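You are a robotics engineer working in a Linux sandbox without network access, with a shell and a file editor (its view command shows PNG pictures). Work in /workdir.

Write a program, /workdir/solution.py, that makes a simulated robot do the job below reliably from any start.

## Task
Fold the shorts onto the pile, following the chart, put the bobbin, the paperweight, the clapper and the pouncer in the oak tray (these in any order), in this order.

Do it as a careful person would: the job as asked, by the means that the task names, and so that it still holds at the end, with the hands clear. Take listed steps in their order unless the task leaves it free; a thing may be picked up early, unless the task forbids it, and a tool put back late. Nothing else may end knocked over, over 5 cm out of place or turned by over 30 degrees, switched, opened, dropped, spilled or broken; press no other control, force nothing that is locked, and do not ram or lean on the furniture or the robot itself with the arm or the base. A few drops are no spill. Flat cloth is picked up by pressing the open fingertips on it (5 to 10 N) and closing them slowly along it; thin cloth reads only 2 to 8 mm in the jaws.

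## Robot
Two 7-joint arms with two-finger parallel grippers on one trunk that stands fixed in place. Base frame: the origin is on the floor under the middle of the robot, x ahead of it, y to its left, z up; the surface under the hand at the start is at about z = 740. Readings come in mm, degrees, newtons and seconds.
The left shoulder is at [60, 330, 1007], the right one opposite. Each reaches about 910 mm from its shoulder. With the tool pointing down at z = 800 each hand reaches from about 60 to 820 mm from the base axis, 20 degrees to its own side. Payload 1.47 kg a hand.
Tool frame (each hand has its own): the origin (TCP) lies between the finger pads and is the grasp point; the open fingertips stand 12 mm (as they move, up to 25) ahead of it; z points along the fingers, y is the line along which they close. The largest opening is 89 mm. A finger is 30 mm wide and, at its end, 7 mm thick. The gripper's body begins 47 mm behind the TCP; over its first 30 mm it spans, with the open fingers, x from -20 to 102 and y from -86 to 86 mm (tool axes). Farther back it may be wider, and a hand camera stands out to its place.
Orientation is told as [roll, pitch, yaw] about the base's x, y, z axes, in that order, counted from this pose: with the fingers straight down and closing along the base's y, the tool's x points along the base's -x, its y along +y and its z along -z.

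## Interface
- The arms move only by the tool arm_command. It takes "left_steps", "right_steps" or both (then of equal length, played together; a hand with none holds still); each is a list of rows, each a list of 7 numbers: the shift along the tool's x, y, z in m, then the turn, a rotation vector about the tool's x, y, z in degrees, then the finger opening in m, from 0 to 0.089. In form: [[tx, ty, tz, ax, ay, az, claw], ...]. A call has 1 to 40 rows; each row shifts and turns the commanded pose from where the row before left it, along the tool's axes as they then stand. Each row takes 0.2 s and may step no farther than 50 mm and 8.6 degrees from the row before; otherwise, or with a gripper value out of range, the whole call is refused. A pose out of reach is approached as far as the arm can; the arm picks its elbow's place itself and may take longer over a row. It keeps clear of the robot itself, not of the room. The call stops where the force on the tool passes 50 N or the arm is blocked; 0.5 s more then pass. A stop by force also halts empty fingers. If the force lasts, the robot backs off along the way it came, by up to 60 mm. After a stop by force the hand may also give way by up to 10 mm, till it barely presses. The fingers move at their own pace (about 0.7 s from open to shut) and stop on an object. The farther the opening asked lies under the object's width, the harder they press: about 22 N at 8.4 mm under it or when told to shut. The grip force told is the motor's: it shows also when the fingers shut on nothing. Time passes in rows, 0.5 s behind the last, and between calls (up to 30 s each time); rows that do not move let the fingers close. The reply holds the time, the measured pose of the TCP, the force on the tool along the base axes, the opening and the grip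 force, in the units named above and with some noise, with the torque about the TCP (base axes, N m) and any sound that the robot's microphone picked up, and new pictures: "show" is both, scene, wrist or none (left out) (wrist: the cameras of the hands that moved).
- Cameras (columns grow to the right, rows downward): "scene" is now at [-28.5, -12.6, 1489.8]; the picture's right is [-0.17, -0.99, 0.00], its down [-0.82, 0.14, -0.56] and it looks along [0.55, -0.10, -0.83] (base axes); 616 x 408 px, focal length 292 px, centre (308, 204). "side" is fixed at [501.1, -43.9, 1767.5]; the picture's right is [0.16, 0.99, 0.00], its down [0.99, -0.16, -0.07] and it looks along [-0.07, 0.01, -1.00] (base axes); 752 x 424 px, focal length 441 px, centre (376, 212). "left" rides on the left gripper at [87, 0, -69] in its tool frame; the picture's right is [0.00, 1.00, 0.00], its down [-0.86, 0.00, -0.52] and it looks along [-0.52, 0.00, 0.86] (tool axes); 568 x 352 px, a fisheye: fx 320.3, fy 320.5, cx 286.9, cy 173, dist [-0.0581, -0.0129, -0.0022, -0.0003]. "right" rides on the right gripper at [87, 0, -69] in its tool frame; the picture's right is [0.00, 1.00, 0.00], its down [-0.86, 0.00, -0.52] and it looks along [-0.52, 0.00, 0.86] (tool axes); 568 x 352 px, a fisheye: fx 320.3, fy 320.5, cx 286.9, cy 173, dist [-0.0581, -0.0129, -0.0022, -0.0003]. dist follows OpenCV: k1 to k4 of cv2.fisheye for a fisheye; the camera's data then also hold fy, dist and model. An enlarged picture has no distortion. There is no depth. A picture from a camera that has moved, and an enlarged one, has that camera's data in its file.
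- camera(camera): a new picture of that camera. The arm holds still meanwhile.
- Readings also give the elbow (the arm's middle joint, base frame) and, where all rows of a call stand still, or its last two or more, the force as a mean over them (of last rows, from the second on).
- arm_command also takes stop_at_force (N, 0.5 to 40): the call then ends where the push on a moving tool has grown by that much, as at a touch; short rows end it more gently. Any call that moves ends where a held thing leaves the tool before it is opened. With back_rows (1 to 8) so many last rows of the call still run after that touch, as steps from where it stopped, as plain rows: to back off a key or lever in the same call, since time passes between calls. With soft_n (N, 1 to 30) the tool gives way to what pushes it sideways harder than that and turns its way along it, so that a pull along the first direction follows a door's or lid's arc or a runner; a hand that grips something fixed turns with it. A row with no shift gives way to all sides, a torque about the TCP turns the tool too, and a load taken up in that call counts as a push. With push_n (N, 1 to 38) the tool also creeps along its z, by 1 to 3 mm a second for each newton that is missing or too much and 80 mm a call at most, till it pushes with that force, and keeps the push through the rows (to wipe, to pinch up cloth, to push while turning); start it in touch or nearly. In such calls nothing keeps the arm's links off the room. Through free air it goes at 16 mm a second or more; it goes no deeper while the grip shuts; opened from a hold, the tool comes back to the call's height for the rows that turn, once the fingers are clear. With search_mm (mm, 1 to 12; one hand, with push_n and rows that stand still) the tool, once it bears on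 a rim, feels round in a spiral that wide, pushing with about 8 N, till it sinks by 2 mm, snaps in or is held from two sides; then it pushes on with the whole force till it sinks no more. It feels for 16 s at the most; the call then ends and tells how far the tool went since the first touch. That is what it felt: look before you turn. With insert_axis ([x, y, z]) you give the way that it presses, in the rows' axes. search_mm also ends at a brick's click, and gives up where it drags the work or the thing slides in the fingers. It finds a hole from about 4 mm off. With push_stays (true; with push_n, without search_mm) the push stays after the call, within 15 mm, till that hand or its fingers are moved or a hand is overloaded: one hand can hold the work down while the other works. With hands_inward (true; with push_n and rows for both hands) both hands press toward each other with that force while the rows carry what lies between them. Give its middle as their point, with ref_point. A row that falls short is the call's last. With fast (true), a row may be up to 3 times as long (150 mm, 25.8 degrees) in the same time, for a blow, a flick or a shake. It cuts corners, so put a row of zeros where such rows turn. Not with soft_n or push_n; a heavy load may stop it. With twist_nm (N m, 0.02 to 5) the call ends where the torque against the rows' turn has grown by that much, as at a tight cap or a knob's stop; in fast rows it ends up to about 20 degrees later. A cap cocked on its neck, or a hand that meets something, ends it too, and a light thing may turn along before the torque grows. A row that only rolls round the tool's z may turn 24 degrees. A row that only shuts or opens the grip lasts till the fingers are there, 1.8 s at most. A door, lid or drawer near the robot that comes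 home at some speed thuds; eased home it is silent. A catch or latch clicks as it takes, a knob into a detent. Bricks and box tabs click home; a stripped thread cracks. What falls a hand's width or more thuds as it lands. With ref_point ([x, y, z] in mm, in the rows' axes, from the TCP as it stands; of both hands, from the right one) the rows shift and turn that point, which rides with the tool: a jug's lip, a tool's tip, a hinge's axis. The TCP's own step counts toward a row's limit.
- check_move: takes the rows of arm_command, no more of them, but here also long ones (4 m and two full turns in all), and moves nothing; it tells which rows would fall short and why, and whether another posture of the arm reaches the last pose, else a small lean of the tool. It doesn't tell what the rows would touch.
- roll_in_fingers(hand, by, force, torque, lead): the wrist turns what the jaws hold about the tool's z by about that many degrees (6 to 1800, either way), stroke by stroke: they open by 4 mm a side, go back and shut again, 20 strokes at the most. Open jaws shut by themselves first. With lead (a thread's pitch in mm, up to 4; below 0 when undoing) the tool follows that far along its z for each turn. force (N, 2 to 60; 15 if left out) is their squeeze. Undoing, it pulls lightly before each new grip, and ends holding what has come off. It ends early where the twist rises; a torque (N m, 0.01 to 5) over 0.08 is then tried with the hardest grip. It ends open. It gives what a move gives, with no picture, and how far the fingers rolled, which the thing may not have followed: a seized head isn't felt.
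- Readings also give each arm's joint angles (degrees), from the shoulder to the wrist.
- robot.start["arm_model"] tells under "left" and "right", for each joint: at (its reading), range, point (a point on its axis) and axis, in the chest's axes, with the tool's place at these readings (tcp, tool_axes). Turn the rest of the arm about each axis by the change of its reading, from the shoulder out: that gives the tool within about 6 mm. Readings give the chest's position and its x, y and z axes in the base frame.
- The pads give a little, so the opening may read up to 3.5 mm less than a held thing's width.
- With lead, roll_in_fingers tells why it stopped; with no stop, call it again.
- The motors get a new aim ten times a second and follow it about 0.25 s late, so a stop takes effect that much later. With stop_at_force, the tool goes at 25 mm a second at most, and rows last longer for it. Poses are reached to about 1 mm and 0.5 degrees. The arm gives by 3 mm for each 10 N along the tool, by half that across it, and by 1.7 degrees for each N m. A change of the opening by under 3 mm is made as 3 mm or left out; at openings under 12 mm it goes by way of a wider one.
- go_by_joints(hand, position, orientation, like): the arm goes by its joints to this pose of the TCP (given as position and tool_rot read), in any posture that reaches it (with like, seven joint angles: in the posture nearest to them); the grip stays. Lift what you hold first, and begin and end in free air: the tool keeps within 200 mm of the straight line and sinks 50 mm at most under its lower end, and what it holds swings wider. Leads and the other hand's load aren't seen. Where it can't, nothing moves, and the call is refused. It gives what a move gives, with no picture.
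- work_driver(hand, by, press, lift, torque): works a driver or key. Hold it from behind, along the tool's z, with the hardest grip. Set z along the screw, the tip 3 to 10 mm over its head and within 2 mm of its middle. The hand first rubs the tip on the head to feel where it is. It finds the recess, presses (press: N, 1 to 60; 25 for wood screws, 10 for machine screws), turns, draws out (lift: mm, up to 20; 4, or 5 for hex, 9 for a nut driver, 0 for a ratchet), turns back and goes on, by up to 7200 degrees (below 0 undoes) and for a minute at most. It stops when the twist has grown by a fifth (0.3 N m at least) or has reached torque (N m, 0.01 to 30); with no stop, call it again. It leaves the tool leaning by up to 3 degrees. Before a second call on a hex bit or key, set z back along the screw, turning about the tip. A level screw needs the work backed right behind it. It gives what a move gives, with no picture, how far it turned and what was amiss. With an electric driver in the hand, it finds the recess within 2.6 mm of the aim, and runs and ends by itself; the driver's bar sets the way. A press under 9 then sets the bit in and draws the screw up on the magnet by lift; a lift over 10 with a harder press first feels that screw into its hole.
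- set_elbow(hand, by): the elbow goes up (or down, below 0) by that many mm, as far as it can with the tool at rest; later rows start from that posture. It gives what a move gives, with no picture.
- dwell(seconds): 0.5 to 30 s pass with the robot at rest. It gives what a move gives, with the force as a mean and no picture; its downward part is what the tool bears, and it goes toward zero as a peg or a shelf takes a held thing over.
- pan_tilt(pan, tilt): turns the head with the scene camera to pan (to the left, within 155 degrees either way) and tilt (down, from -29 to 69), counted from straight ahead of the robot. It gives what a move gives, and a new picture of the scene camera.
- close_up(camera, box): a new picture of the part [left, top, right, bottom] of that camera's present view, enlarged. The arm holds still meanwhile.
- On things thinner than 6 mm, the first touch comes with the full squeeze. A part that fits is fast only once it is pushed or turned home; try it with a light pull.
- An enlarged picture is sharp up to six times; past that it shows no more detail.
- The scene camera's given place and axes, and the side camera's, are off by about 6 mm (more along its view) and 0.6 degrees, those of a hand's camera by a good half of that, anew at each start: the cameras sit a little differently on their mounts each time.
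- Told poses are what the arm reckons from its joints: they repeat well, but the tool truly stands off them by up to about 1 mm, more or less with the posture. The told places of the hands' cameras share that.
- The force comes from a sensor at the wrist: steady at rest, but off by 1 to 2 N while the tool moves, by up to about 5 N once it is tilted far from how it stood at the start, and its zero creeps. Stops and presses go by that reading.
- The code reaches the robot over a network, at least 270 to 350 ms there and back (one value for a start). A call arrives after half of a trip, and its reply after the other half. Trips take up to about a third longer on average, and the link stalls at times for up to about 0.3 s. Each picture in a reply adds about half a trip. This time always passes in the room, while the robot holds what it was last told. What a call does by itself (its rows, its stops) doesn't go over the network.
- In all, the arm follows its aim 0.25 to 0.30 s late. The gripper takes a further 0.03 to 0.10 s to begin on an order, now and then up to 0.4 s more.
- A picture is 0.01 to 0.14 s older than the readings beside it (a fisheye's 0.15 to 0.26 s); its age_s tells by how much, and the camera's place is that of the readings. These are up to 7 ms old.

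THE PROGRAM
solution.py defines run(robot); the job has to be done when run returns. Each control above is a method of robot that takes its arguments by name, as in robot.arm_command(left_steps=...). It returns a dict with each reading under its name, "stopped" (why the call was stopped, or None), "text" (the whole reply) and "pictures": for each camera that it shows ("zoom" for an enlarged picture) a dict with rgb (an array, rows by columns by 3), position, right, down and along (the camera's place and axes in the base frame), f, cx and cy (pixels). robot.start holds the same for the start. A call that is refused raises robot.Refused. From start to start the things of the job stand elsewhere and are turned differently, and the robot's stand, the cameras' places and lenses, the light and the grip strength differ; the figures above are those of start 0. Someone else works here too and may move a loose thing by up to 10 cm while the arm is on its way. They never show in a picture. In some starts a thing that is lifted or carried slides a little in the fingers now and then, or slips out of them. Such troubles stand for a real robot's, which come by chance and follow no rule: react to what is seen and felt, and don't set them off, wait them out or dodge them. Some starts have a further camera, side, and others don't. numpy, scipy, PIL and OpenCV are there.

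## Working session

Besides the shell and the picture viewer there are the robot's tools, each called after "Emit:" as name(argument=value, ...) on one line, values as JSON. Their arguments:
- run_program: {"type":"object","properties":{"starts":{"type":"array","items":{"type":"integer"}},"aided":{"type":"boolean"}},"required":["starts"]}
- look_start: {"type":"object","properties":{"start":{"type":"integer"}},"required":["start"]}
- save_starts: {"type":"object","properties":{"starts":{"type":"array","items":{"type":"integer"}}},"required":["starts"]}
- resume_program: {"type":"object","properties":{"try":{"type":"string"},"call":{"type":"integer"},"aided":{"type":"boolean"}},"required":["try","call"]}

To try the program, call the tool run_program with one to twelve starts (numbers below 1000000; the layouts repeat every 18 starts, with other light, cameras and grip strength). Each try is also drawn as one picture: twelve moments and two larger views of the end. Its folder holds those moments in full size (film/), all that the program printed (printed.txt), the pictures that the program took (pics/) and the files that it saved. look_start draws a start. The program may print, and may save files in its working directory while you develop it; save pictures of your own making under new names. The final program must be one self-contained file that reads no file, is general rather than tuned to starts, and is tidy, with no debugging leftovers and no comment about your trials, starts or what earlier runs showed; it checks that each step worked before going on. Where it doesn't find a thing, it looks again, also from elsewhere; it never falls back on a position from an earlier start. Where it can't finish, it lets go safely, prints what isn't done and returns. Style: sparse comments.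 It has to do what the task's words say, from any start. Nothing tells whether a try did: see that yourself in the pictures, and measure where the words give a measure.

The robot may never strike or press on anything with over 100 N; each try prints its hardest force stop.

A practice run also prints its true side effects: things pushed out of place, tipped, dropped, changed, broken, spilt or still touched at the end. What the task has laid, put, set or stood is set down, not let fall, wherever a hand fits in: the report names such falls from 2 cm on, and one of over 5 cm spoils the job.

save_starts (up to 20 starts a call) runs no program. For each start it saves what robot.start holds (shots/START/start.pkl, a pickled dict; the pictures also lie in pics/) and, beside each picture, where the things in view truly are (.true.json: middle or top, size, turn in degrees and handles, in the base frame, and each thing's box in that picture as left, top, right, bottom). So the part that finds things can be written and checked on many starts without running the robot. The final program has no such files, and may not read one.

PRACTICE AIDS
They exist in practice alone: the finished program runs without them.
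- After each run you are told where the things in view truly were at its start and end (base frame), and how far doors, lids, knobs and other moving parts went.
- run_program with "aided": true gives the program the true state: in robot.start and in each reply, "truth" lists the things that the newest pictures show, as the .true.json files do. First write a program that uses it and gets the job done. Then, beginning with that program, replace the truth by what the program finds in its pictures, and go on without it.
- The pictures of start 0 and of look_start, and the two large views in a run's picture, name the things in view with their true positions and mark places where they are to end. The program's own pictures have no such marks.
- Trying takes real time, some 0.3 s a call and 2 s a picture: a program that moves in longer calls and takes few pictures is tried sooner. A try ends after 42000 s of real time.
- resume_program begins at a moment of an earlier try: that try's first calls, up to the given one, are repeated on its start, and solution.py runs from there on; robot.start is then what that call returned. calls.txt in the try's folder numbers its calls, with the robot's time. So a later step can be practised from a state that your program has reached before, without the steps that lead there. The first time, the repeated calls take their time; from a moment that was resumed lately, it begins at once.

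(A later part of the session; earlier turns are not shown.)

```bash
cd /workdir; for n in 72 74 77; do echo $n $(grep "> stack\|onto_pile" runs/027_start$n/log.txt); done; python3 fin.py 027 | cut -c1-100; cp view/s.png view/a.png; python3 fin.py 026 69 87 | cut -c1-80; python3 -c "
import cv2,numpy as np
a=cv2.imread('view/a.png');b=cv2.imread('view/s.png');cv2.imwrite('view/s.png',np.vstack([a,b]))"
```

```text
72 > onto_pile True > onto_pile True > stack 12.0 [208. 229.]
74 > onto_pile True > onto_pile True > stack 15.0 [195. 217.]
77 > onto_pile True > onto_pile True > stack 12.0 [203. 231.]
72 {OFF: (10, 38)} [-101. -105.] [109. 122.] [210. 227.] 812.0 f2 ['-103.', '-109.'] ['105.', '120.'
74 {OFF: (-36, -5)} [ -93. -101.] [106. 118.] [199. 219.] 807.0 f2 ['-95.', '-107.'] ['100.', '110.'
77 {OFF: (15, -32)} [-102. -113.] [106. 118.] [208. 231.] 802.0 f2 ['-105.', '-115.'] ['98.', '116.'
69 None [-115. -113.] [101. 128.] [216. 241.] 812.0 f2 ['-115.', '-114.'] ['98.'
87 None [-116. -106.] [ 96. 123.] [212. 229.] 811.0 f2 ['-115.', '-110.'] ['95.'
```

View /workdir/view/s.png

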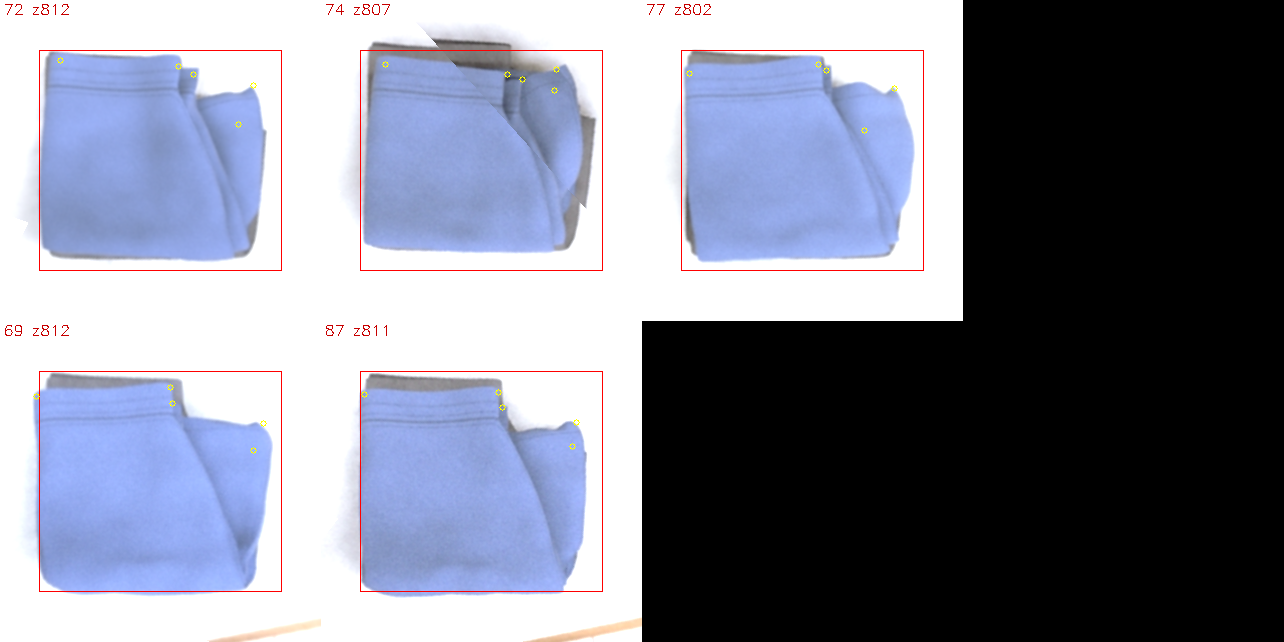

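```bash
cd /workdir && cat mk.sh && ./mk.sh && wc -l solution.py && cat src/core.py src/eyes.py
```

```text
#!/bin/bash
# mk.sh [dev [variants file]]
cd /workdir; cat src/core.py src/eyes.py src/find.py src/cloth.py src/things.py > final.py
if [ "$1" = dev ]; then cat final.py src/dev.py src/wrap.py $2 > solution.py; else cp final.py solution.py; fi
999 solution.py
import contextlib

import numpy as np
import cv2
from scipy import ndimage
from scipy.spatial.transform import Rotation

TABLE = 740.0
HANDS = ('left', 'right')
SHOULDER = {'left': np.array([60.0, 330.0, 1007.0]), 'right': np.array([60.0, -330.0, 1007.0])}
SIDE = {'left': -1, 'right': 1}
UPPER_ARM, FOREARM, WRIST_REACH = 298.0, 351.0, 628.0
CAMERA_IN_TOOL = np.array([87.0, 0.0, -70.0])
OPEN = 89.0
UP = np.array([0.0, 0.0, 1.0])
FINGERS_DOWN = np.diag([-1.0, 1.0, -1.0])


class GiveUp(Exception):
    pass


def vec(*values):
    return np.array(values, float)


def heading(degrees):
    return vec(np.cos(np.radians(degrees)), np.sin(np.radians(degrees)), 0)


def bearing(v):
    return float(np.degrees(np.arctan2(v[1], v[0])))


def wrap(degrees, period=360.0):
    return (degrees + period / 2) % period - period / 2


def about(axis, degrees):
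    return Rotation.from_rotvec(np.asarray(axis, float) * np.radians(degrees)).as_matrix()


def tool(yaw, pitch=0.0):
    """Fingers down; a positive pitch leans the wrist away from the camera's side."""
    return about(UP, yaw) @ FINGERS_DOWN @ about([0, 1, 0], pitch)


def yaw_of(R):
    return bearing(R[:, 1]) - 90


def wrist_roll(hand, p, R):
    """About where the last joint stands at this pose; 0 with the camera away from the shoulder."""
    return SIDE[hand] * wrap(bearing(p - SHOULDER[hand]) - yaw_of(R) + 180)


def wrist(hand, p, R):
    """From the shoulder to the wrist's bend."""
    out = p - 240 * R[:, 2] - SHOULDER[hand]
    aside = out - (out @ R[:, 2]) * R[:, 2]
    return out - 80 * aside / np.linalg.norm(aside)


def posture(hand, p, R, elbow_out):
    """Rough joint angles for a pose, with the elbow up."""
    def apex(a, b, across):
        return np.degrees(np.arccos(np.clip((a * a + b * b - across * across) / (2 * a * b), -1, 1)))
    out = wrist(hand, p, R)
    far, azimuth = np.linalg.norm(out), bearing(p - SHOULDER[hand])
    lift = 80 - np.degrees(np.arcsin(out[2] / far)) - apex(far, UPPER_ARM, FOREARM)
    bend = 202 - apex(UPPER_ARM, FOREARM, far)
    lean = np.degrees(np.arcsin(R[:, 2] @ heading(azimuth)))
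    inward = SIDE[hand] * azimuth
    # An elbow behind the left shoulder must not swing out into the room.
    twist = 0.7 * inward if hand == 'left' and lift < -15 else 0.0
    return [float(a) for a in (inward - twist - elbow_out / 2, lift, twist + elbow_out, bend, -elbow_out / 2,
                               180 - lift - bend - lean, wrist_roll(hand, p, R))]


def nib(R):
    """From the TCP to where shut fingertips hold cloth."""
    return R @ vec(-np.clip(R[2, 0] * 30, -10, 10), 0, 22)


def held_at(point, R):
    return point - nib(R), R


def in_reach(hand, p, R):
    return np.linalg.norm(wrist(hand, p, R)) < WRIST_REACH


def drawn_in(hand, p, R):
    """The pose, moved toward the shoulder as far as the reach asks."""
    while not in_reach(hand, p, R):
        p = p - 5 * heading(bearing(p - SHOULDER[hand]))
    return p, R


def leaned(hand, point, R):
    """The pose that holds at this point, leaning toward the shoulder no more than the reach asks."""
    axis = heading(bearing(point - SHOULDER[hand]) - 90)
    poses = [held_at(point, about(axis, lean) @ R) for lean in range(0, 51)]
    return drawn_in(hand, *next((pose for pose in poses if in_reach(hand, *pose)), poses[-1]))


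class Frame:
    """Axes on a level surface: u ahead, v to the left, h up."""

    def __init__(self, origin, angle):
        self.origin, self.angle = np.asarray(origin, float), angle
        self.u, self.v = heading(angle), heading(angle + 90)

    def at(self, u, v, h=0.0):
        return self.origin + u * self.u + v * self.v + h * UP

    def local(self, points):
        d = np.asarray(points, float)[..., :2] - self.origin[:2]
        return np.stack([d @ self.u[:2], d @ self.v[:2]], -1)


class Arms:
    def __init__(self, robot):
        self.robot = robot
        self.now = robot.start
        self.claw = {hand: self.width(hand) for hand in HANDS}

    def pose(self, hand):
        turn = Rotation.from_euler('xyz', self.now[hand + '_tool_rot'], degrees=True)
        return vec(*self.now[hand + '_position']), turn.as_matrix() @ FINGERS_DOWN

    def width(self, hand):
        return self.now[hand + '_grip_width']

    def fell_short(self):
        return any('out of reach' in key for key in self.now)

    def play(self, poses, **options):
        """One call: for each hand a list of (position, axes, opening), one a row."""
        steps = {}
        for hand, way in poses.items():
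            p, R = self.pose(hand)
            rows = steps[hand + '_steps'] = []
            for q, Q, claw in way:
                turn = Rotation.from_matrix(R.T @ Q).as_rotvec(degrees=True)
                rows.append([float(a) for a in (*(R.T @ (q - p) / 1000), *turn, min(claw, OPEN) / 1000)])
                p, R = q, Q
            self.claw[hand] = way[-1][2]
        self.now = self.robot.arm_command(**steps, **options)
        return not self.now['stopped'] and not self.fell_short()

    def move(self, ways, step=45.0, turn=8.0, **options):
        """Through waypoints (position[, axes[, opening]]); None keeps a value. Hands go in step."""
        poses = {hand: [(*self.pose(hand), self.claw[hand])] for hand in ways}
        for points in zip(*ways.values()):
            legs, count = {}, 1
            for hand, point in zip(ways, points):
                p, R, claw = last = poses[hand][-1]
                q, Q, new_claw = (a if b is None else b for a, b in zip(last, (*point, None, None)))
                spin = Rotation.from_matrix(R.T @ Q).as_rotvec(degrees=True)
                count = max(count, int(np.linalg.norm(q - p) / step) + 1, int(np.linalg.norm(spin) / turn) + 1)
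                legs[hand] = p, R, claw, q - p, spin, new_claw - claw
            for hand, (p, R, claw, shift, spin, opening) in legs.items():
                poses[hand] += [(p + f * shift, R @ about(spin, f), claw + f * opening)
                                for f in np.arange(1, count + 1) / count]
        total = len(next(iter(poses.values())))
        return all(self.play({hand: way[i:i + 40] for hand, way in poses.items()}, **options)
                   for i in range(1, total, 40))

    def go(self, hand, *way, **options):
        return self.move({hand: way}, **options)

    def rise(self, hand, height, claw=None):
        """Up to this height over the table, if the hand is lower."""
        p, R = self.pose(hand)
        self.go(hand, (*drawn_in(hand, vec(*p[:2], max(p[2], TABLE + height)), R), claw))

    def travel(self, hand, p, R, claw=None):
        """Straight through free air, turning the way that keeps the last joint in its range."""
        start, S = self.pose(hand)
        wanted = -SIDE[hand] * (wrist_roll(hand, p, R) - self.now[hand + '_joint angles'][6]) \
            + wrap(bearing(p - SHOULDER[hand]) - bearing(start - SHOULDER[hand]))
        turn = wanted + wrap(yaw_of(R) - yaw_of(S) - wanted)
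        lean = Rotation.from_matrix((about(UP, turn) @ S).T @ R).as_rotvec(degrees=True)
        way = [(start + f * (p - start), about(UP, f * turn) @ S @ about(lean, f), claw) for f in (1 / 3, 2 / 3, 1)]
        return self.go(hand, *way, turn=8.5)

    def swing(self, hand, p, R, claw=None, elbow_out=0.0):
        """By the joints, into the plain elbow-up posture."""
        if claw is not None and abs(claw - self.width(hand)) > 1:
            self.play({hand: [(*self.pose(hand), claw)]})
        turn = Rotation.from_matrix(R @ FINGERS_DOWN).as_euler('xyz', degrees=True)
        for _ in range(3):
            try:
                self.now = self.robot.go_by_joints(hand=hand, position=p.tolist(), orientation=turn.tolist(),
                                                   like=posture(hand, p, R, elbow_out))
                if not self.now['stopped']:
                    return
            except self.robot.Refused:
                if self.travel(hand, p, R):
                    return
        raise GiveUp(f'the {hand} arm cannot get through')

    def park(self, hand):
        self.rise(hand, 160)
        self.swing(hand, SHOULDER[hand] + (380, 30 * SIDE[hand], 0), tool(180), OPEN)

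    def holds(self, hand):
        return self.claw[hand] == 0 and self.width(hand) > 1.5

    def release(self):
        """Sets down whatever a hand holds and takes the hands clear."""
        for hand in HANDS:
            if self.holds(hand):
                self.go(hand, (vec(*self.pose(hand)[0][:2], TABLE + 26),), stop_at_force=4)
                self.play({hand: [(*self.pose(hand), max(self.width(hand) + 12, 40))] * 3})
            self.rise(hand, 160)

def project(picture, points):
    """Pixel indices (column, row) of points in the base frame."""
    d = points - picture['position']
    x, y, z = (d @ np.asarray(picture[axis]) for axis in ('right', 'down', 'along'))
    r = np.hypot(x, y) + 1e-9
    a = np.arctan2(r, z)
    if picture.get('model') == 'fisheye':
        scale = a * (1 + sum(k * a ** (2 * i + 2) for i, k in enumerate(picture['dist']))) / r
    else:
        scale = 1 / np.maximum(z, 1e-3)
    scale = np.where(a < 1.15, scale, 1e3)
    return np.stack([picture['cx'] + picture['f'] * x * scale,
                     picture['cy'] + picture.get('fy', picture['f']) * y * scale], -1) - 0.5


def cube(half, step, axes=3):
    r = np.arange(-half, half + step / 2, step)
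    return np.stack(np.meshgrid(*[r] * axes), -1).reshape(-1, axes)


def mount_error(picture, p, R):
    """How far a hand's camera sits off its told place (tool axes), from the outline of the open fingers."""
    inner, outer = OPEN / 2, OPEN / 2 + 7
    edges = (((15, inner + 1, 12), (15, outer - 1, 12), 4), ((12, inner, 12), (-12, inner, 12), 8),
             ((-15, inner, 9), (-15, inner, -13), 6), ((15, outer, 9), (15, outer, 1), 4))
    marks = np.array([np.array([q, q + np.subtract(b, a) / 100, (0, inner + 3.5, -2)]) * (1, side, 1)
                      for side in (1, -1) for a, b, n in edges for q in np.linspace(a, b, n)]) @ R.T + p
    on, beside, inside = np.moveaxis(project(picture, marks), 1, 0)
    normal = (beside - on)[:, ::-1] * (1, -1)
    normal *= (np.sign(((on - inside) * normal).sum(1)) / np.linalg.norm(normal, axis=1))[:, None]
    light = ndimage.gaussian_filter(np.log(picture['rgb'].max(2) + 12.0), 0.7)
    best = np.zeros(3)
    for half, step, span in ((12, 1.2, 2.5), (1.5, 0.25, 1.0)):
        shifts = best + cube(half, step)
        pixels = project(picture, marks[:, 0] - (shifts @ R.T)[:, None])
        out, within = (ndimage.map_coordinates(light, (pixels + s * normal).T[::-1], order=1, mode='nearest')
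                       for s in (span, -span))
        contrast = np.clip(out - within, -0.3, 0.7).mean(0)
        best = shifts[contrast.argmax()]
    return best - (-1.0, 0.0, 2.8), contrast.max()


def balanced(rgb):
    """Colours as shares of the table's white."""
    rgb = cv2.GaussianBlur(rgb.astype(np.float32), (0, 0), 0.6) + 4
    pixels = rgb[::3, ::3].reshape(-1, 3)
    pixels = pixels[pixels.min(1) > 0.72 * pixels.max(1)]
    low, high = np.percentile(pixels.sum(1), (60, 92))
    return rgb / np.median(pixels[(pixels.sum(1) >= low) & (pixels.sum(1) <= high)], 0)


class TopView:
    """Pictures laid onto a level plane round frame's origin; a pixel is a millimetre, rows go along u."""

    def __init__(self, pictures, frame, half, height):
        self.frame, self.half = frame, half
        r = np.arange(-half, half + 1.0)
        self.points = points = frame.at(r[:, None, None], r[None, :, None], height)
        self.rgb = np.ones((*points.shape[:2], 3), np.float32)
        best = np.zeros(points.shape[:2])
        for picture in pictures:
            rows, columns = picture['rgb'].shape[:2]
            x, y = np.moveaxis(project(picture, points).astype(np.float32), -1, 0)
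            clear = (x > 1) & (x < columns - 2) & (y > 1) & (y < rows - 2)
            if picture.get('model') == 'fisheye':
                aside = np.abs(x - picture['cx'])
                clear &= (y < 208) | ((aside < 88) & (y < 325))
                clear &= np.hypot(aside, y - picture['cy']) < 290
            ray = picture['position'] - points
            steep = np.where(clear, ray[..., 2] / np.linalg.norm(ray, axis=-1), 0)
            better = steep > best
            self.rgb[better] = cv2.remap(picture['balanced'], x, y, cv2.INTER_LINEAR)[better]
            best = np.maximum(best, steep)
        self.seen = best > 0
        self.light = self.rgb.mean(-1)
        self.warm = np.log(self.rgb[..., 0] / self.rgb[..., 2])
        self.red = np.log(self.rgb[..., 0] / self.rgb[..., 1])

    def blobs(self, mask, least, clean=3):
        """Connected parts, the largest first, each as its points in the frame and those of them at the view's rim."""
        mask = cv2.morphologyEx((mask & self.seen).astype(np.uint8), cv2.MORPH_OPEN, np.ones((clean, clean), np.uint8))
        rim = ~ndimage.binary_erosion(self.seen, iterations=3)
        found = []
        for contour in cv2.findContours(mask, cv2.RETR_EXTERNAL, cv2.CHAIN_APPROX_SIMPLE)[0]:
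            if cv2.contourArea(contour) >= least:
                part = cv2.drawContours(np.zeros_like(mask), [contour], -1, 1, -1) > 0
                found.append([np.argwhere(m) - float(self.half) for m in (part, part & rim)])
        return sorted(found, key=lambda blob: -len(blob[0]))

    def in_base(self, points):
        return self.frame.at(points[..., :1], points[..., 1:])


def box(points):
    """Middle, angle (within 45 degrees of the first axis) and size of the tightest rectangle."""
    hull = cv2.convexHull(points[:, :2].astype(np.float32))
    middle, _, angle = cv2.minAreaRect(hull)
    angle = wrap(angle, 90)
    return vec(*middle), angle, np.ptp(Frame((0, 0, 0), angle).local(hull[:, 0]), axis=0)


def corner(points, way):
    """The corner of an outline that lies farthest along way, a pair of signs."""
    reach = points @ way
    near = points[reach > reach.max() - 14]
    return np.percentile(near * way, 97, axis=0) * way


class Eyes:
    def __init__(self, arms):
        self.arms = arms
        self.errors = {hand: [] for hand in HANDS}

    def take(self, camera):
        picture = dict(self.arms.robot.camera(camera=camera)['pictures'][camera])
        picture['position'] = vec(*picture['position'])
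        picture['balanced'] = balanced(picture['rgb'])
        if camera in HANDS:
            p, R = self.arms.pose(camera)
            errors = self.errors[camera]
            if len(errors) < 3 and self.arms.width(camera) > OPEN - 1:
                error, contrast = mount_error(picture, p, R)
                if contrast > 0.35:
                    errors.append(error)
            if errors:
                picture['position'] += R @ np.median(errors, 0)
        return picture

    def look(self, hand, target, height=330):
        """A picture from about straight above the target."""
        out = target - SHOULDER[hand]
        pitch = np.clip((np.hypot(*out[:2]) - 250) / 9, 5, 22)
        R = tool(bearing(out) + 180, pitch)
        p = target + height * (UP + np.tan(np.radians(19 - pitch)) * heading(bearing(out))) - R @ CAMERA_IN_TOOL
        self.arms.swing(hand, *drawn_in(hand, p, R), OPEN)
        return self.take(hand)
```

```bash
cd /workdir && cat src/find.py
```

```text
def ramp(x, low, high):
    return np.clip((x - low) / (high - low), 0, 1)


def disc(radius):
    return cv2.getStructuringElement(cv2.MORPH_ELLIPSE, (2 * radius + 1,) * 2)


def box_gap(points, half):
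    """How far points lie outside a rectangle round the origin; below 0 inside it."""
    d = np.abs(points) - half
    return np.linalg.norm(np.maximum(d, 0), axis=-1) + np.minimum(d.max(-1), 0)


class Kind:
    """A thing's plan (length by width), the level at which its outline is judged, and its colour."""

    def __init__(self, length, width, level, colour, rounded=0):
        self.half, self.level, self.colour, self.rounded = vec(length, width) / 2, level, colour, rounded
        self.round = rounded == length / 2

    def gap(self, points):
        return box_gap(points, self.half - self.rounded) - self.rounded

    def grid(self, margin=0):
        r = np.arange(-int(np.hypot(*self.half) + margin), int(np.hypot(*self.half) + margin) + 1.0)
        return np.stack(np.meshgrid(r, r, indexing='ij'), -1)

    def rim(self, frame):
        points = self.grid()
        points = points[np.abs(self.gap(points) + 0.5) < 0.7][::3]
        return frame.at(points[:, :1], points[:, 1:])


def pale_wood(view):
    return ramp(view.warm, 0.14, 0.28) * ramp(view.red, 0.28, 0.22) * ramp(view.light, 0.25, 0.45)


def brass(view):
    yellow = view.warm - 2 * view.red
    gold = ramp(yellow, 0.25, 0.5)
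    glare = ramp(view.light + 2 * yellow, 1.2, 1.35) * cv2.dilate(gold, disc(17))
    return np.maximum(gold, glare)


def dark_wood(view):
    return ramp(ndimage.uniform_filter(view.red - 0.47 * view.warm, 3), 0.0, 0.03) * ramp(view.red, 0.02, 0.08)


def cream(view):
    return ramp(view.warm, 0.03, 0.08) * ramp(view.warm, 0.45, 0.3) * ramp(view.light, 0.35, 0.55)


def cream_round_a_hole(view):
    hole = view.light < 0.55 * cv2.morphologyEx(view.light, cv2.MORPH_CLOSE, disc(7))
    return np.maximum(cream(view), hole) * cv2.dilate(hole.astype(np.uint8), disc(13))


def cream_or_dark_wood(view):
    return np.maximum(cream(view), dark_wood(view))


def any_wood(view):
    return ramp(view.warm, 0.1, 0.4)


TRAY = 'oak tray'
KINDS = {'clapper': Kind(118, 38, 27, pale_wood, 18), 'paperweight': Kind(42, 42, 12, brass, 21),
         'pouncer': Kind(48, 36, 20, dark_wood, 2), 'bobbin': Kind(34, 34, 40, cream_round_a_hole, 17),
         TRAY: Kind(190, 150, 24, any_wood, 6)}
TIPPED = {'pouncer': Kind(38, 38, 28, cream_or_dark_wood, 19), 'bobbin': Kind(38, 38, 24, cream, 19)}


def locate(pictures, kind, near, half, others=()):
    """The score and frame (u along its length) of the best match round near, apart from others (kind, frame)."""
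    view = TopView(pictures, Frame(vec(*near[:2], TABLE), 0), half, kind.level)
    colour = kind.colour(view) * view.seen
    for other, frame in others:
        colour *= other.gap(frame.local(view.points)) > 3
    signed = ((2 * colour - 1) * view.seen).astype(np.float32)
    grid = kind.grid(14)

    def match(angle):
        gap = kind.gap(Frame((0, 0, 0), angle).local(grid))
        inside, ring = ramp(gap, 1, -5) * ramp(gap, -30, -20), ramp(gap, -1, 7) * ramp(gap, 14, 10)
        kernel = (inside / inside.sum() - ring / ring.sum()) / 2
        scores = cv2.filter2D(signed, -1, kernel.astype(np.float32), borderType=cv2.BORDER_CONSTANT)
        return scores.max(), angle, np.unravel_index(scores.argmax(), scores.shape)
    score, angle, peak = max(map(match, [0] if kind.round else range(0, 180, 10)))
    if not kind.round:
        score, angle, peak = max(map(match, angle + np.arange(-6, 7, 1.5)))
    frame = Frame(view.in_base(vec(*peak) - half), angle)
    if not kind.round:
        points = frame.local(view.points[colour > 0.5])
        ends = points[(np.abs(points) < kind.half * (1, 0.5) + (14, 0)).all(1), 0]
        if len(ends) and abs(np.ptp(ends) - 2 * kind.half[0] - 5) < 12:
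            frame = Frame(frame.at((ends.min() + ends.max()) / 2, 0), angle)
    return float(score), frame
```

```bash
cd /workdir && cat src/cloth.py
```

```text
CREASE = 163.0  # from the hems to the second fold
FLARE = 16.0    # how far the hems are drawn outward as they go up
BITE = 45.0     # how much of the folded edge is taken up to carry the shorts
PILE_HEIGHT = 31.0
PILE_HALF = vec(110, 121)
HANG, DRAG, TILT = 190.0, 80.0, 38.0


def blue_outline(pictures, frame, level=8):
    """The shorts' points in the frame and those where the view cuts them off."""
    view = TopView(pictures, frame, 520, level)
    return next(iter(view.blobs(view.warm < -0.27, 8000)), (None, None))


def grey_pile(pictures, near):
    """The pile's frame (u toward its waistband, origin on its top) and whether all of it is in view."""
    view = TopView(pictures, Frame(vec(*near[:2], TABLE), 0), 420, 25)
    grey = (view.light < 0.66) & (np.abs(view.warm) < 0.25)
    for points, cut in view.blobs(grey, 20000, clean=15):
        middle, angle, size = box(points)
        if size.min() < 150 or size.max() > 330 or len(points) < 0.65 * size.prod():
            continue
        # The corner on the waistband's right is the empty one; that side is thin and shows short.
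        turn = min(angle + np.arange(4) * 90, key=lambda a: (Frame(middle, a).local(points) @ (1, -1)).max())
        frame = Frame(view.in_base(middle) + PILE_HEIGHT * UP, wrap(turn))
        return Frame(frame.at(0, -3), frame.angle + 1.5), not len(cut) and size.min() > 195
    return None, False


def right_hem_corner(points):
    """Where a square corner with the same cloth round it would lie; the leg may have swung."""
    tip = points[(points @ (-1, -0.75)).argmax()]
    return points[np.linalg.norm(points - tip, axis=1) < 50].mean(0) - (24, 19)


def misfit(points):
    """How far the edges of an outline in the pile's frame lie from the pile's."""
    return np.abs(np.array([points.min(0), points.max(0)]) - (-PILE_HALF, PILE_HALF)).max()


def touch_height(R, opening):
    """The TCP's height when the fingertips meet the table."""
    return TABLE - R[2, 2] * (26.5 - 14 * (opening / OPEN) ** 3) + abs(R[2, 0]) * 15


class Folder:
    """Folds the shorts. Their frame has its origin between the hems and u toward the waistband."""

    def __init__(self, arms, eyes):
        self.arms, self.eyes = arms, eyes
        self.frame = self.pile = self.hem = self.waist = self.length = None
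        self.reached = True

    def outline(self, frame, targets, level=8):
        """The shorts' points in the frame; looks on where their outline runs out of the view."""
        pictures = [self.eyes.look('right', frame.at(*target)) for target in targets]
        elsewhere = [vec(x, y, TABLE) for y in (-200, -450, 0) for x in (400, 620)]
        for _ in range(6):
            points, cut = blue_outline(pictures, frame, level)
            if points is not None and not len(cut):
                break
            pictures.append(self.eyes.look('right', elsewhere.pop(0) if points is None else frame.at(*cut[len(cut) // 2])))
        if points is None:
            raise GiveUp('the shorts are not in sight')
        return points

    def find_pile(self):
        pile = self.pile or grey_pile([self.eyes.take('scene')], vec(550, -600))[0]
        pictures = []
        for elsewhere in (vec(x, y, TABLE) for y in (-600, -420, -750) for x in (480, 680)):
            target = pile.origin if pile else elsewhere
            pictures.append(self.eyes.look('right', target, 360 + 20 * len(pictures)))
            pile, whole = grey_pile(pictures, target)
            if whole:
                self.pile = pile
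                return
        raise GiveUp('the pile is not in sight')

    def measure(self):
        rough = Frame(vec(330, -220, TABLE), 0)
        points = blue_outline([self.eyes.take('scene')], rough)[0]
        if points is not None:
            rough = Frame(rough.at(points[:, 0].min(), (points[:, 1].min() + points[:, 1].max()) / 2), 0)
        points = self.outline(rough, [(280, 0), (70, 0)])
        hem_l, hem_r, waist_l, waist_r = (corner(points, way) for way in ((-1, 1), (-1, -1), (1, 1), (1, -1)))
        self.frame = Frame(rough.at(*(hem_l + hem_r) / 2), bearing(hem_l - hem_r + waist_l - waist_r) - 90)
        self.hem, self.waist, self.length = (np.linalg.norm(d) / 2 for d in (
            hem_l - hem_r, waist_l - waist_r, waist_l + waist_r - hem_l - hem_r))
        return self.frame.local(rough.at(points[:, :1], points[:, 1:]))

    def pinch(self, grips, opening, toe=0.0, floor=0.0):
        """grips: hand -> (place of the inner finger, way to the cloth's edge, axes). Gives the points held, if any."""
        arms, ways = self.arms, {}
        for hand, (point, outward, R) in grips.items():
            R = about(np.cross(UP, outward), toe) @ R
            p = point + outward * opening / 2 - nib(R)
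            p[2] = touch_height(R, opening) + np.sin(np.radians(toe)) * opening / 2 + floor
            ways[hand] = [(p + 45 * UP, R, opening), (p + 14 * UP,), (p + 4 * UP,), (p + UP,)]
        self.reached = arms.move(ways)
        if self.reached:
            # The inner finger stays put while the outer one scoops the edge in.
            widths = [opening, *np.linspace(opening, 14, int(opening / 8) + 1), 0, 0]
            arms.play({hand: [(arms.pose(hand)[0] - outward * (opening - w) / 2, arms.pose(hand)[1], w) for w in widths]
                       for hand, (_, outward, _) in grips.items()}, push_n=6)
            if all(map(arms.holds, grips)):
                return {hand: arms.pose(hand)[0] + nib(arms.pose(hand)[1]) for hand in grips}
        self.let_go({hand: outward for hand, (_, outward, _) in grips.items()})
        return None

    def let_go(self, outward):
        ways = {}
        for hand, out in outward.items():
            p = self.arms.pose(hand)[0]
            ways[hand] = [(p + 2 * UP, None, 40), (p + 5 * UP,), (p + 8 * UP,), (p + 18 * UP + 4 * out,), (p + 45 * UP + 8 * out,)]
        self.arms.move(ways)

    def slide_leg(self, hem_corner, shift):
        arms, R = self.arms, tool(self.frame.angle + 90)
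        p = hem_corner + 50 * self.frame.u + 65 * self.frame.v
        p[2] = touch_height(R, 56)
        arms.swing('right', p + 130 * UP, R, 56)
        arms.go('right', (p + 27 * UP,), (p + 7 * UP,), (p + UP,))
        arms.play({'right': [(*arms.pose('right'), 56)] * 2}, push_n=3)
        p = arms.pose('right')[0] + shift
        arms.go('right', (p,), (p + 10 * UP,), (p + 55 * UP,), (p + 120 * UP,), step=28)

    def leg_on_leg(self, hem_corner, waist_corner):
        arms, F = self.arms, self.frame
        pitch = next((a for a in range(30) if in_reach('left', hem_corner + 20 * F.u + 30 * UP, tool(F.angle + 155, a))), 30)
        L = tool(F.angle + 155, pitch)
        R = tool(min(F.angle - 15, bearing(waist_corner - SHOULDER['right']) - 12), -10)
        arms.swing('right', waist_corner - 40 * F.u + 10 * F.v + 125 * UP, R, elbow_out=55)
        arms.swing('left', hem_corner + 35 * F.u + 190 * F.v + 130 * UP, L)
        arms.go('left', (hem_corner + 25 * F.u + 70 * F.v + 90 * UP,))
        held = self.pinch({'left': (hem_corner + 26 * F.u + 22 * F.v, L[:, 1], L),
                           'right': (waist_corner - 18 * F.u + 22 * F.v, -F.v, R)}, 46)
        if held:
            a, b = self.hem - 22, self.waist - 22
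            first = max(-b + 13, F.local(held['left'])[1] + 10)
            # Across, height, yaw, pitch and roll of the hand at the hem; across and height of the one at the waist.
            left = [(first, a - b + 17, 160, 0.9 * pitch, 8), (max(-22, first + 15), a - 18, 172, 0.6 * pitch, 28),
                    (max(32, first + 45), a - 16, 185, 0.5 * pitch, 30), (b, a - b + 17, 195, 10, 15),
                    (a - 18, 40, 200, 10, 3), (a + 12, 15, 200, 10, 0)]
            right = [(-b + 10, 18), (-22, b - 17), (30, b - 17), (b - 8, 28), (b + 3, 20), (b + 6, 17)]
            self.fold({'left': [held_at(held['left'] + 25 * UP, L)]
                       + [held_at(F.at(14, v, h), about(F.u, -roll) @ tool(F.angle + yaw, lean)) for v, h, yaw, lean, roll in left],
                       'right': [held_at(held['right'] + 6 * UP, R)]
                       + [held_at(F.at(self.length - 15, v, h), R) for v, h in right]}, 35)
            self.let_go({'left': F.v, 'right': F.v})
        arms.move({'left': [(arms.pose('left')[0] + 15 * F.u + 10 * F.v + 65 * UP,)],
                   'right': [(arms.pose('right')[0] - 90 * F.u - 40 * F.v + 70 * UP,)]})
        arms.swing('left', F.at(130, self.hem + 160, 170), tool(F.angle - 90))

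    def fold(self, ways, step):
        """Takes both hands along a fold's arc. Where cloth gets away early, they go back to where they began."""
        arms = self.arms
        begun = {hand: arms.pose(hand) for hand in ways}
        if arms.move(ways, step=step):
            return True
        count = len(ways['left'])
        at = min(range(count), key=lambda i: np.linalg.norm(ways['left'][i][0] - arms.pose('left')[0]))
        if at >= count // 2:
            arms.move({hand: way[at:] for hand, way in ways.items()}, step=step)
            return True
        arms.move({hand: way[at::-1] + [(begun[hand][0] + 5 * UP, begun[hand][1])] for hand, way in ways.items()}, step=step)
        return False

    def hems_up(self, points):
        arms, F = self.arms, self.frame
        axes = {'left': tool(F.angle - 90), 'right': tool(F.angle + 90)}
        outer = corner(points, (-1, 1))[1]
        arms.swing('left', F.at(60, outer + 15, 150), axes['left'], 62)
        arms.swing('right', F.at(20, 30, 140), axes['right'], 62)
        grips = {hand: (F.at(max(points[np.abs(points[:, 1] - v) < 15, 0].min() + 43, 45), v), -F.u, axes[hand])
                 for hand, v in (('left', outer - 40), ('right', outer - 189))}
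        held = self.pinch(grips, 62, toe=4)
        if held:
            end = 2 * CREASE - 28

            def ways(*path):
                return {hand: [(*leaned(hand, F.at(u, F.local(point)[1] + FLARE * ramp(u, 90, end - 40), h), axes[hand]), claw)
                               for u, h, claw in path] for hand, point in held.items()}
            if self.fold(ways((50, 18, 0), (90, 62, 0), (CREASE - 7, CREASE - 37, 0), (CREASE + 25, CREASE - 35, 0),
                              (end - 47, 72, 0), (end - 14, 42, 0), (end, 34, 0)), 30):
                arms.move(ways((end, 35, 44), (end + 1, 37, 44), (end + 4, 38, 44), (end + 25, 42, 44),
                               (end + 40, 55, 44), (end + 40, 95, 44), (end, 150, 44)))
            else:
                self.let_go({'left': -F.u, 'right': -F.u})
        arms.rise('right', 160)
        arms.park('left')

    def onto_pile(self, F, points, turn_over):
        """Lifts the folded shorts by the fold and lays them out on the pile, far end first."""
        # The narrow waist end swings to the right as it hangs; the way of laying makes up for that.
        arms, P = self.arms, Frame(self.pile.at(-76, 8), self.pile.angle + 3)
        v = points[:, 1].mean() - 3 * (1 if turn_over else -1)
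        grip = F.at(points[np.abs(points[:, 1] - v) < 15, 0].min() + BITE + 5, v)
        yaw, end_yaw = F.angle + (270 if turn_over else 90), P.angle + 90
        R = tool(yaw)
        arms.swing('right', grip - (BITE + 25) / 2 * F.u + 130 * UP, R)
        held = self.pinch({'right': (grip, -F.u, R)}, BITE + 25, floor=F.origin[2] - TABLE)
        if not held:
            arms.rise('right', 160)
            return False
        point = held['right']

        def over(ahead, h, tilt):
            return leaned('right', P.at(ahead, 0, h), about(P.v, -tilt) @ tool(end_yaw))
        run = HANG + DRAG
        way = [leaned('right', point + ahead * F.u + vec(-near, 0, h), R)
               for ahead, h, near in ((5, 25, 0), (30, 100, 5), (45, HANG - 10, 20), (30, HANG + 55, 45))]
        start = over(run, HANG + 45, 0)
        if turn_over:
            halfway = (point + start[0]) / 2 * (0.9, 1, 0) + (TABLE + HANG + 75) * UP
            way.append(leaned('right', halfway, tool((yaw + end_yaw) / 2)))
        laying = [over(run, HANG - 5, 0), over(run - 45, HANG - 30, TILT / 4), over(run / 2, HANG / 2, 0.7 * TILT),
                  over(35, 36, TILT), over(0, 20, TILT)]
        if not (arms.go('right', *way, start, step=30, turn=7) and arms.go('right', *laying, step=30)):
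            arms.release()
            return False
        p, R = arms.pose('right')
        p = p + 8 * UP
        arms.go('right', (p, None, 34), (p + UP,), (p + 2 * UP,), (p + 4 * UP - 12 * P.u,), (p + 12 * UP - 35 * P.u,),
                (p + 40 * UP - 55 * P.u,), (p + 110 * UP - 55 * P.u,))
        return True

    def pat_down(self, laid):
        """Flattens the hump that the grip has left by the fold."""
        arms, P = self.arms, self.pile
        poses = [leaned('right', P.at(laid[:, 0].min() + 42, laid[:, 1].max() - v, 60), tool(P.angle + 180))
                 for v in (70, 120, 165)]
        arms.swing('right', poses[0][0] + 60 * UP, poses[0][1], 30)
        for p, R in poses:
            arms.go('right', (p, R))
            arms.go('right', (p - 62 * UP,), stop_at_force=6)
            arms.go('right', (p,))
        arms.rise('right', 160)

    def fold_leg(self):
        points, F = self.measure(), self.frame
        nearer = deeper = 0
        for _ in range(7):
            u, v = right_hem_corner(points)
            hem_corner, waist_corner = F.at(u, v), F.at(*corner(points, (1, -1)))
            # The left hand has to reach the right hem, so that leg is first slid inward.
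            short = np.interp(hem_corner[0], (250, 300, 350), (-305, -360, -376)) + nearer - hem_corner[1]
            if short > 16 or v < 40 - self.hem:
                inward = max(short, 30, 100 - self.hem - v)
                self.slide_leg(hem_corner, inward * F.v + np.interp(hem_corner[0], (250, 350), (22, 12)) * F.u)
                points = self.outline(F, [(280, -30), (60, -10)])
                continue
            self.leg_on_leg(hem_corner + deeper * F.v, waist_corner + deeper * F.v)
            points = self.outline(F, [(270, 110), (80, 120)])
            if points[:, 1].min() > -40:
                return points
            if self.reached:
                deeper = min(deeper + 5, 10)
            else:
                nearer += 30
        raise GiveUp('one leg does not lie on the other')

    def fold_hems(self, points):
        for _ in range(3):
            self.hems_up(points)
            points = self.outline(self.frame, [(240, 115)], 15)
            if points[:, 0].min() > CREASE - 45:
                return points
        raise GiveUp('the hems are not folded up')

    def stack(self, points):
        """Gives the shorts' points on the pile."""
        source, turn_over = self.frame, True
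        for _ in range(4):
            if turn_over:
                self.find_pile()
            if not self.onto_pile(source, points, turn_over):
                points = self.outline(source, [points.mean(0)], 15)
                continue
            laid = self.outline(self.pile, [(0, 0)])
            if np.abs(np.ptp(laid, axis=0) - 2 * PILE_HALF).max() > 45:
                raise GiveUp('the shorts came undone on the way to the pile')
            if misfit(laid) < 28 or not turn_over:
                return laid
            source, points, turn_over = self.pile, laid, False
        raise GiveUp('the folded shorts cannot be lifted')

    def fold_onto_pile(self):
        self.find_pile()
        self.pat_down(self.stack(self.fold_hems(self.fold_leg())))
        off = misfit(self.outline(self.pile, [(0, 0)]))
        if off > 25:
            print(f'Not done well: an edge of the shorts lies {off:.0f} mm off that of the pile.')
```

```bash
cd /workdir && cat src/things.py
```

```text
TRAY_FLOOR, TRAY_INSIDE = 4.0, vec(91, 71)
# Width in the jaws and the fingertips' height. The tall things go last.
GRIPS = {'clapper': (38, 8), 'pouncer': (36, 5), 'paperweight': (42, 4), 'bobbin': (38, 10)}
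# Places in the tray, with its length along the reach and across it.
SPOTS = ({'clapper': (0, -33), 'paperweight': (0, 31), 'pouncer': (54, 31), 'bobbin': (-56, 31)},
         {'clapper': (0, -52), 'paperweight': (0, 6), 'pouncer': (41, 54), 'bobbin': (-39, 52)})
LOOKOUTS = [[vec(x, y, TABLE) for x, y in spots] for spots in (
    ((330, 260), (525, 205), (730, 150)), ((300, 80), (480, -30), (660, -60)), ((340, 420), (560, 420)))]
PLAIN, FAINT = 0.7, 0.55
GONE = np.inf
HOVER, LOW = 125.0, 48.0
LIFT, CARRY = 60.0, 44.0  # the way slopes down to the tray, so that a slip does no harm


def grip_pose(point, yaw, pitch, tips):
    R = tool(yaw, pitch)
    p = point - 12 * R[:, 2]
    p[2] = touch_height(R, 40) + tips
    return p, R


class Tidier:
    """Puts the things in the tray with the left hand."""

    def __init__(self, arms, eyes):
        self.arms, self.eyes = arms, eyes
        self.kinds, self.places = dict(KINDS), {}
        self.put, self.dropped = set(), set()

    def sight(self, name, pictures, near, half, least=FAINT):
        """Notes where the thing is and gives the score, if that beats least. What was dropped may lie on its side."""
        kinds, others = [(KINDS[name], 0)], []
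        if name in self.dropped:
            kinds += [(TIPPED[name], 0.1)] if name in TIPPED else []
            others = [(self.kinds[other], self.places[other]) for other in GRIPS if other != name]
        best = None
        for kind, lead in kinds:
            score, frame = locate(pictures, kind, near, half, others)
            if score > (best + lead if best else least):
                best, self.kinds[name], self.places[name] = score, kind, frame
        return best

    def survey(self, names):
        """Looks over more and more of the table till all these are plainly seen."""
        scores = dict.fromkeys(names, FAINT)
        for targets in LOOKOUTS:
            pictures = [self.eyes.look('left', target, 350) for target in targets]
            for name in names:
                if name in self.dropped:
                    scores[name] = self.sight(name, pictures, self.places[name].origin, 110, scores[name]) or scores[name]
                least = max(scores[name], PLAIN if name in self.dropped else FAINT)
                scores[name] = self.sight(name, pictures, vec(540, 180), 380, least) or scores[name]
            names = [name for name in names if scores[name] < PLAIN]
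            if not names:
                return
        for name in names:
            if scores[name] == FAINT:
                raise GiveUp(f'the {name} is not in sight')

    def spot(self, name, picture, half):
        """Finds a thing again near its last place; tells how far it is from there (GONE if not seen)."""
        last = self.places[name]
        if not self.sight(name, [picture], last.origin, half):
            return GONE
        kind, frame = self.kinds[name], self.places[name]
        turned = 0 if kind.round else np.radians(abs(wrap(frame.angle - last.angle, 180)))
        return np.linalg.norm((frame.origin - last.origin)[:2]) + turned * kind.half[0] / 2

    def in_tray(self, name):
        place, kind = self.places[name], self.kinds[name]
        ends = place.at(vec(-1, 1)[:, None] * (kind.half[0] - 12), 0)
        return box_gap(self.places[TRAY].local(ends), TRAY_INSIDE).max() < 0

    def check_tray(self):
        """Finds the tray again, and strikes off what was put in it but is not there."""
        for height in (310, 350, 330, 370):
            picture = self.eyes.look('left', self.places[TRAY].origin, height)
            moved = self.spot(TRAY, picture, 230)
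            if moved == GONE:
                self.survey([TRAY])
            elif moved < 25:
                break
        for name in sorted(self.put):
            if self.spot(name, picture, 130) == GONE:
                self.dropped.add(name)
                self.survey([name])
            if not self.in_tray(name):
                self.put.remove(name)

    def rims(self, names):
        return np.concatenate([self.kinds[name].rim(self.places[name]) for name in names])

    def best_grip(self, name):
        """The yaw that leaves the open fingers the most room, and that room."""
        place = self.places[name]
        natural = bearing(place.origin - SHOULDER['left']) + 180
        yaws = natural + (np.arange(-90, 91, 10) if self.kinds[name].round else wrap(vec(place.angle) - natural, 180))
        others = self.rims(other for other in self.places if other != name)

        def room(yaw):
            gaps = box_gap(Frame(place.origin, yaw).local(others), (15, GRIPS[name][0] / 2 + 20))
            return min(gaps.min(), 20) - abs(yaw - natural) / 50
        yaw = max(yaws, key=room)
        return yaw, room(yaw)

    def free_spot(self, name):
        """Where the thing is to lie: its planned place or, if that is taken, the nearest with room for the fingers."""
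        tray, kind = self.places[TRAY], self.kinds[name]
        away = bearing(tray.origin - SHOULDER['left'])
        T = Frame(tray.origin, away + wrap(tray.angle - away, 90))
        across = int(abs(wrap(tray.angle - T.angle, 180)) > 45)
        inside, fingers = np.roll(TRAY_INSIDE, across), vec(15, GRIPS[name][0] / 2 + 12.5)
        spots = SPOTS[across][name] + cube(150, 3, 2)
        spots = spots[(np.abs(spots) < inside - 15).all(1)]
        d = T.local(self.rims(other for other in GRIPS if other != name)) - spots[:, None]
        room = np.minimum(np.minimum(kind.gap(d), box_gap(d, fingers)).min(1),
                          (inside - np.abs(spots) - np.maximum(kind.half, fingers)).min(1))
        best = (np.minimum(room, 5) - np.linalg.norm(spots - SPOTS[across][name], axis=1) / 100).argmax()
        return Frame(T.at(*spots[best]), T.angle + 180)

    def plan_grip(self, name, goal):
        """The grip's pose, its pitch (the least that reaches both the thing and the goal) and the opening."""
        (width, tips), (yaw, room), at = GRIPS[name], self.best_grip(name), self.places[name].origin
        pitch = next((a for a in range(40) if all(in_reach('left', *grip_pose(point, y, a, tips + HOVER))
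                                                  for point, y in ((at, yaw), (goal.origin, goal.angle)))), 40)
        margin = np.clip(24 + 2 * room, 12, 32 if name in self.dropped else 24)
        return *grip_pose(at, yaw, pitch, tips + TRAY_FLOOR * self.in_tray(name)), pitch, width + margin

    def take_up(self, name, goal):
        """Grips the thing. Gives the grip's pose and pitch, or None if the fingers find no way in."""
        arms, width, misses = self.arms, GRIPS[name][0], 0
        for attempt in range(7):
            p, R, _, _ = self.plan_grip(name, goal)
            arms.rise('left', 150)
            arms.swing('left', p + HOVER * UP, R, OPEN)
            moved = self.spot(name, self.eyes.take('left'), 170)
            if moved == GONE:
                self.survey([name])
            if self.in_tray(name) and self.kinds[name] is not KINDS[name]:
                break
            if moved > 20:
                continue
            if misses == 3 or self.best_grip(name)[1] < (-4 if self.in_tray(name) else -11):
                break
            p, R, pitch, opening = self.plan_grip(name, goal)
            arms.go('left', (p + LOW * UP, R))
            # From so near, only an upright thing's place can be judged.
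            if attempt < (1 if name in self.dropped else 4) and self.spot(name, self.eyes.take('left'), 110) > 14:
                continue
            arms.go('left', (p + (LOW - 2) * UP, R, opening))
            misses += 1
            if not arms.go('left', (p,), stop_at_force=8):
                # Beside a thing that leans on something, the fingers may not get all the way down.
                if misses == 1 or arms.pose('left')[0][2] > p[2] + 26:
                    continue
                p = arms.pose('left')[0] + 2 * UP
            arms.play({'left': [(p, R, w) for w in (width + 10, width, 0, 0)]})
            if abs(arms.width('left') - width) < (16 if name in self.dropped else 7):
                return p, R, pitch
            arms.play({'left': [(p, R, max(opening, arms.width('left') + 10))] * 3})
        return None

    def pull_clear(self, name, goal):
        """Drags a thing by its top away from what hems it in."""
        arms, (p, R, _, _) = self.arms, self.plan_grip(name, goal)
        others = self.rims(other for other in self.places if other != name) - self.places[name].origin
        away = max((32 * heading(a) for a in range(0, 360, 15)), key=lambda d: np.linalg.norm(others - d, axis=1).min())
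        arms.rise('left', 150)
        arms.swing('left', p + HOVER * UP, R, 14)
        arms.go('left', (p + LIFT * UP,))
        if not arms.go('left', (p + 8 * UP,), step=6, stop_at_force=3):
            arms.go('left', (arms.pose('left')[0] + away,), step=6, push_n=4)

    def set_down(self, p, R):
        """Carries what the hand holds to this pose and lets go, unless it is lost or meets something on the way."""
        arms = self.arms
        if arms.holds('left') and not arms.travel('left', p + CARRY * UP, R) and arms.holds('left'):
            arms.swing('left', p + HOVER * UP, R)
        if not arms.holds('left'):
            return False
        if arms.go('left', (p + 30 * UP,), stop_at_force=6):
            arms.go('left', (p - 11 * UP,), step=4, stop_at_force=4)
        q, width = arms.pose('left')[0], arms.width('left')
        if q[2] > p[2] + 16 or not arms.holds('left'):
            arms.go('left', (p + LIFT * UP,))
            return False
        arms.go('left', (q, None, width + 11), (q,), (q + 25 * UP,), (q + LIFT * UP,))
        return True

    def find_dropped(self, name):
        p, R = self.arms.pose('left')
        self.places[name] = Frame(vec(*(p + 12 * R[:, 2])[:2], TABLE), yaw_of(R))
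        self.dropped.add(name)
        self.arms.release()
        if self.spot(name, self.eyes.look('left', self.places[name].origin, 300), 200) == GONE:
            self.survey([name])

    def move_to_tray(self, name):
        arms, goal = self.arms, self.free_spot(name)
        grip = self.take_up(name, goal)
        if grip:
            p, R, pitch = grip
            q, Q = grip_pose(goal.origin, goal.angle, pitch, 0)
            q[2] = p[2] + TRAY_FLOOR * (not self.in_tray(name))
            arms.go('left', (p + 20 * UP,), (vec(*p[:2], q[2] + LIFT - TRAY_FLOOR),), step=25)
            if self.set_down(q, Q):
                self.places[name] = goal
                self.put.add(name)
            elif not (arms.holds('left') and self.set_down(p, R)):
                self.find_dropped(name)
        elif self.in_tray(name):
            self.put.add(name)
        else:
            self.pull_clear(name, goal)
        arms.rise('left', 150)

    def put_in_tray(self):
        self.survey([TRAY, *GRIPS])
        tries = dict.fromkeys(GRIPS, 0)
        while True:
            self.check_tray()
            left = [name for name in GRIPS if name not in self.put]
            if not left:
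                return
            name = max(left, key=lambda name: min(self.best_grip(name)[1], 0) - 20 * (tries[name] // 3))
            if tries[name] == 6:
                raise GiveUp(f'the {name} cannot be brought into the tray')
            tries[name] += 1
            self.move_to_tray(name)


def run(robot):
    arms = Arms(robot)
    eyes = Eyes(arms)
    tidier = Tidier(arms, eyes)
    folded = False
    try:
        arms.park('left')
        Folder(arms, eyes).fold_onto_pile()
        folded = True
        arms.park('right')
        tidier.put_in_tray()
        arms.park('left')
    except (GiveUp, robot.Refused) as trouble:
        with contextlib.suppress(robot.Refused):
            arms.release()
        undone = [] if folded else ['folding the shorts onto the pile']
        undone += [f'putting the {name} in the tray' for name in GRIPS if name not in tidier.put]
        print(f'Stopped, because {trouble}. Not done: {", ".join(undone) or "parking the arm"}.')
```

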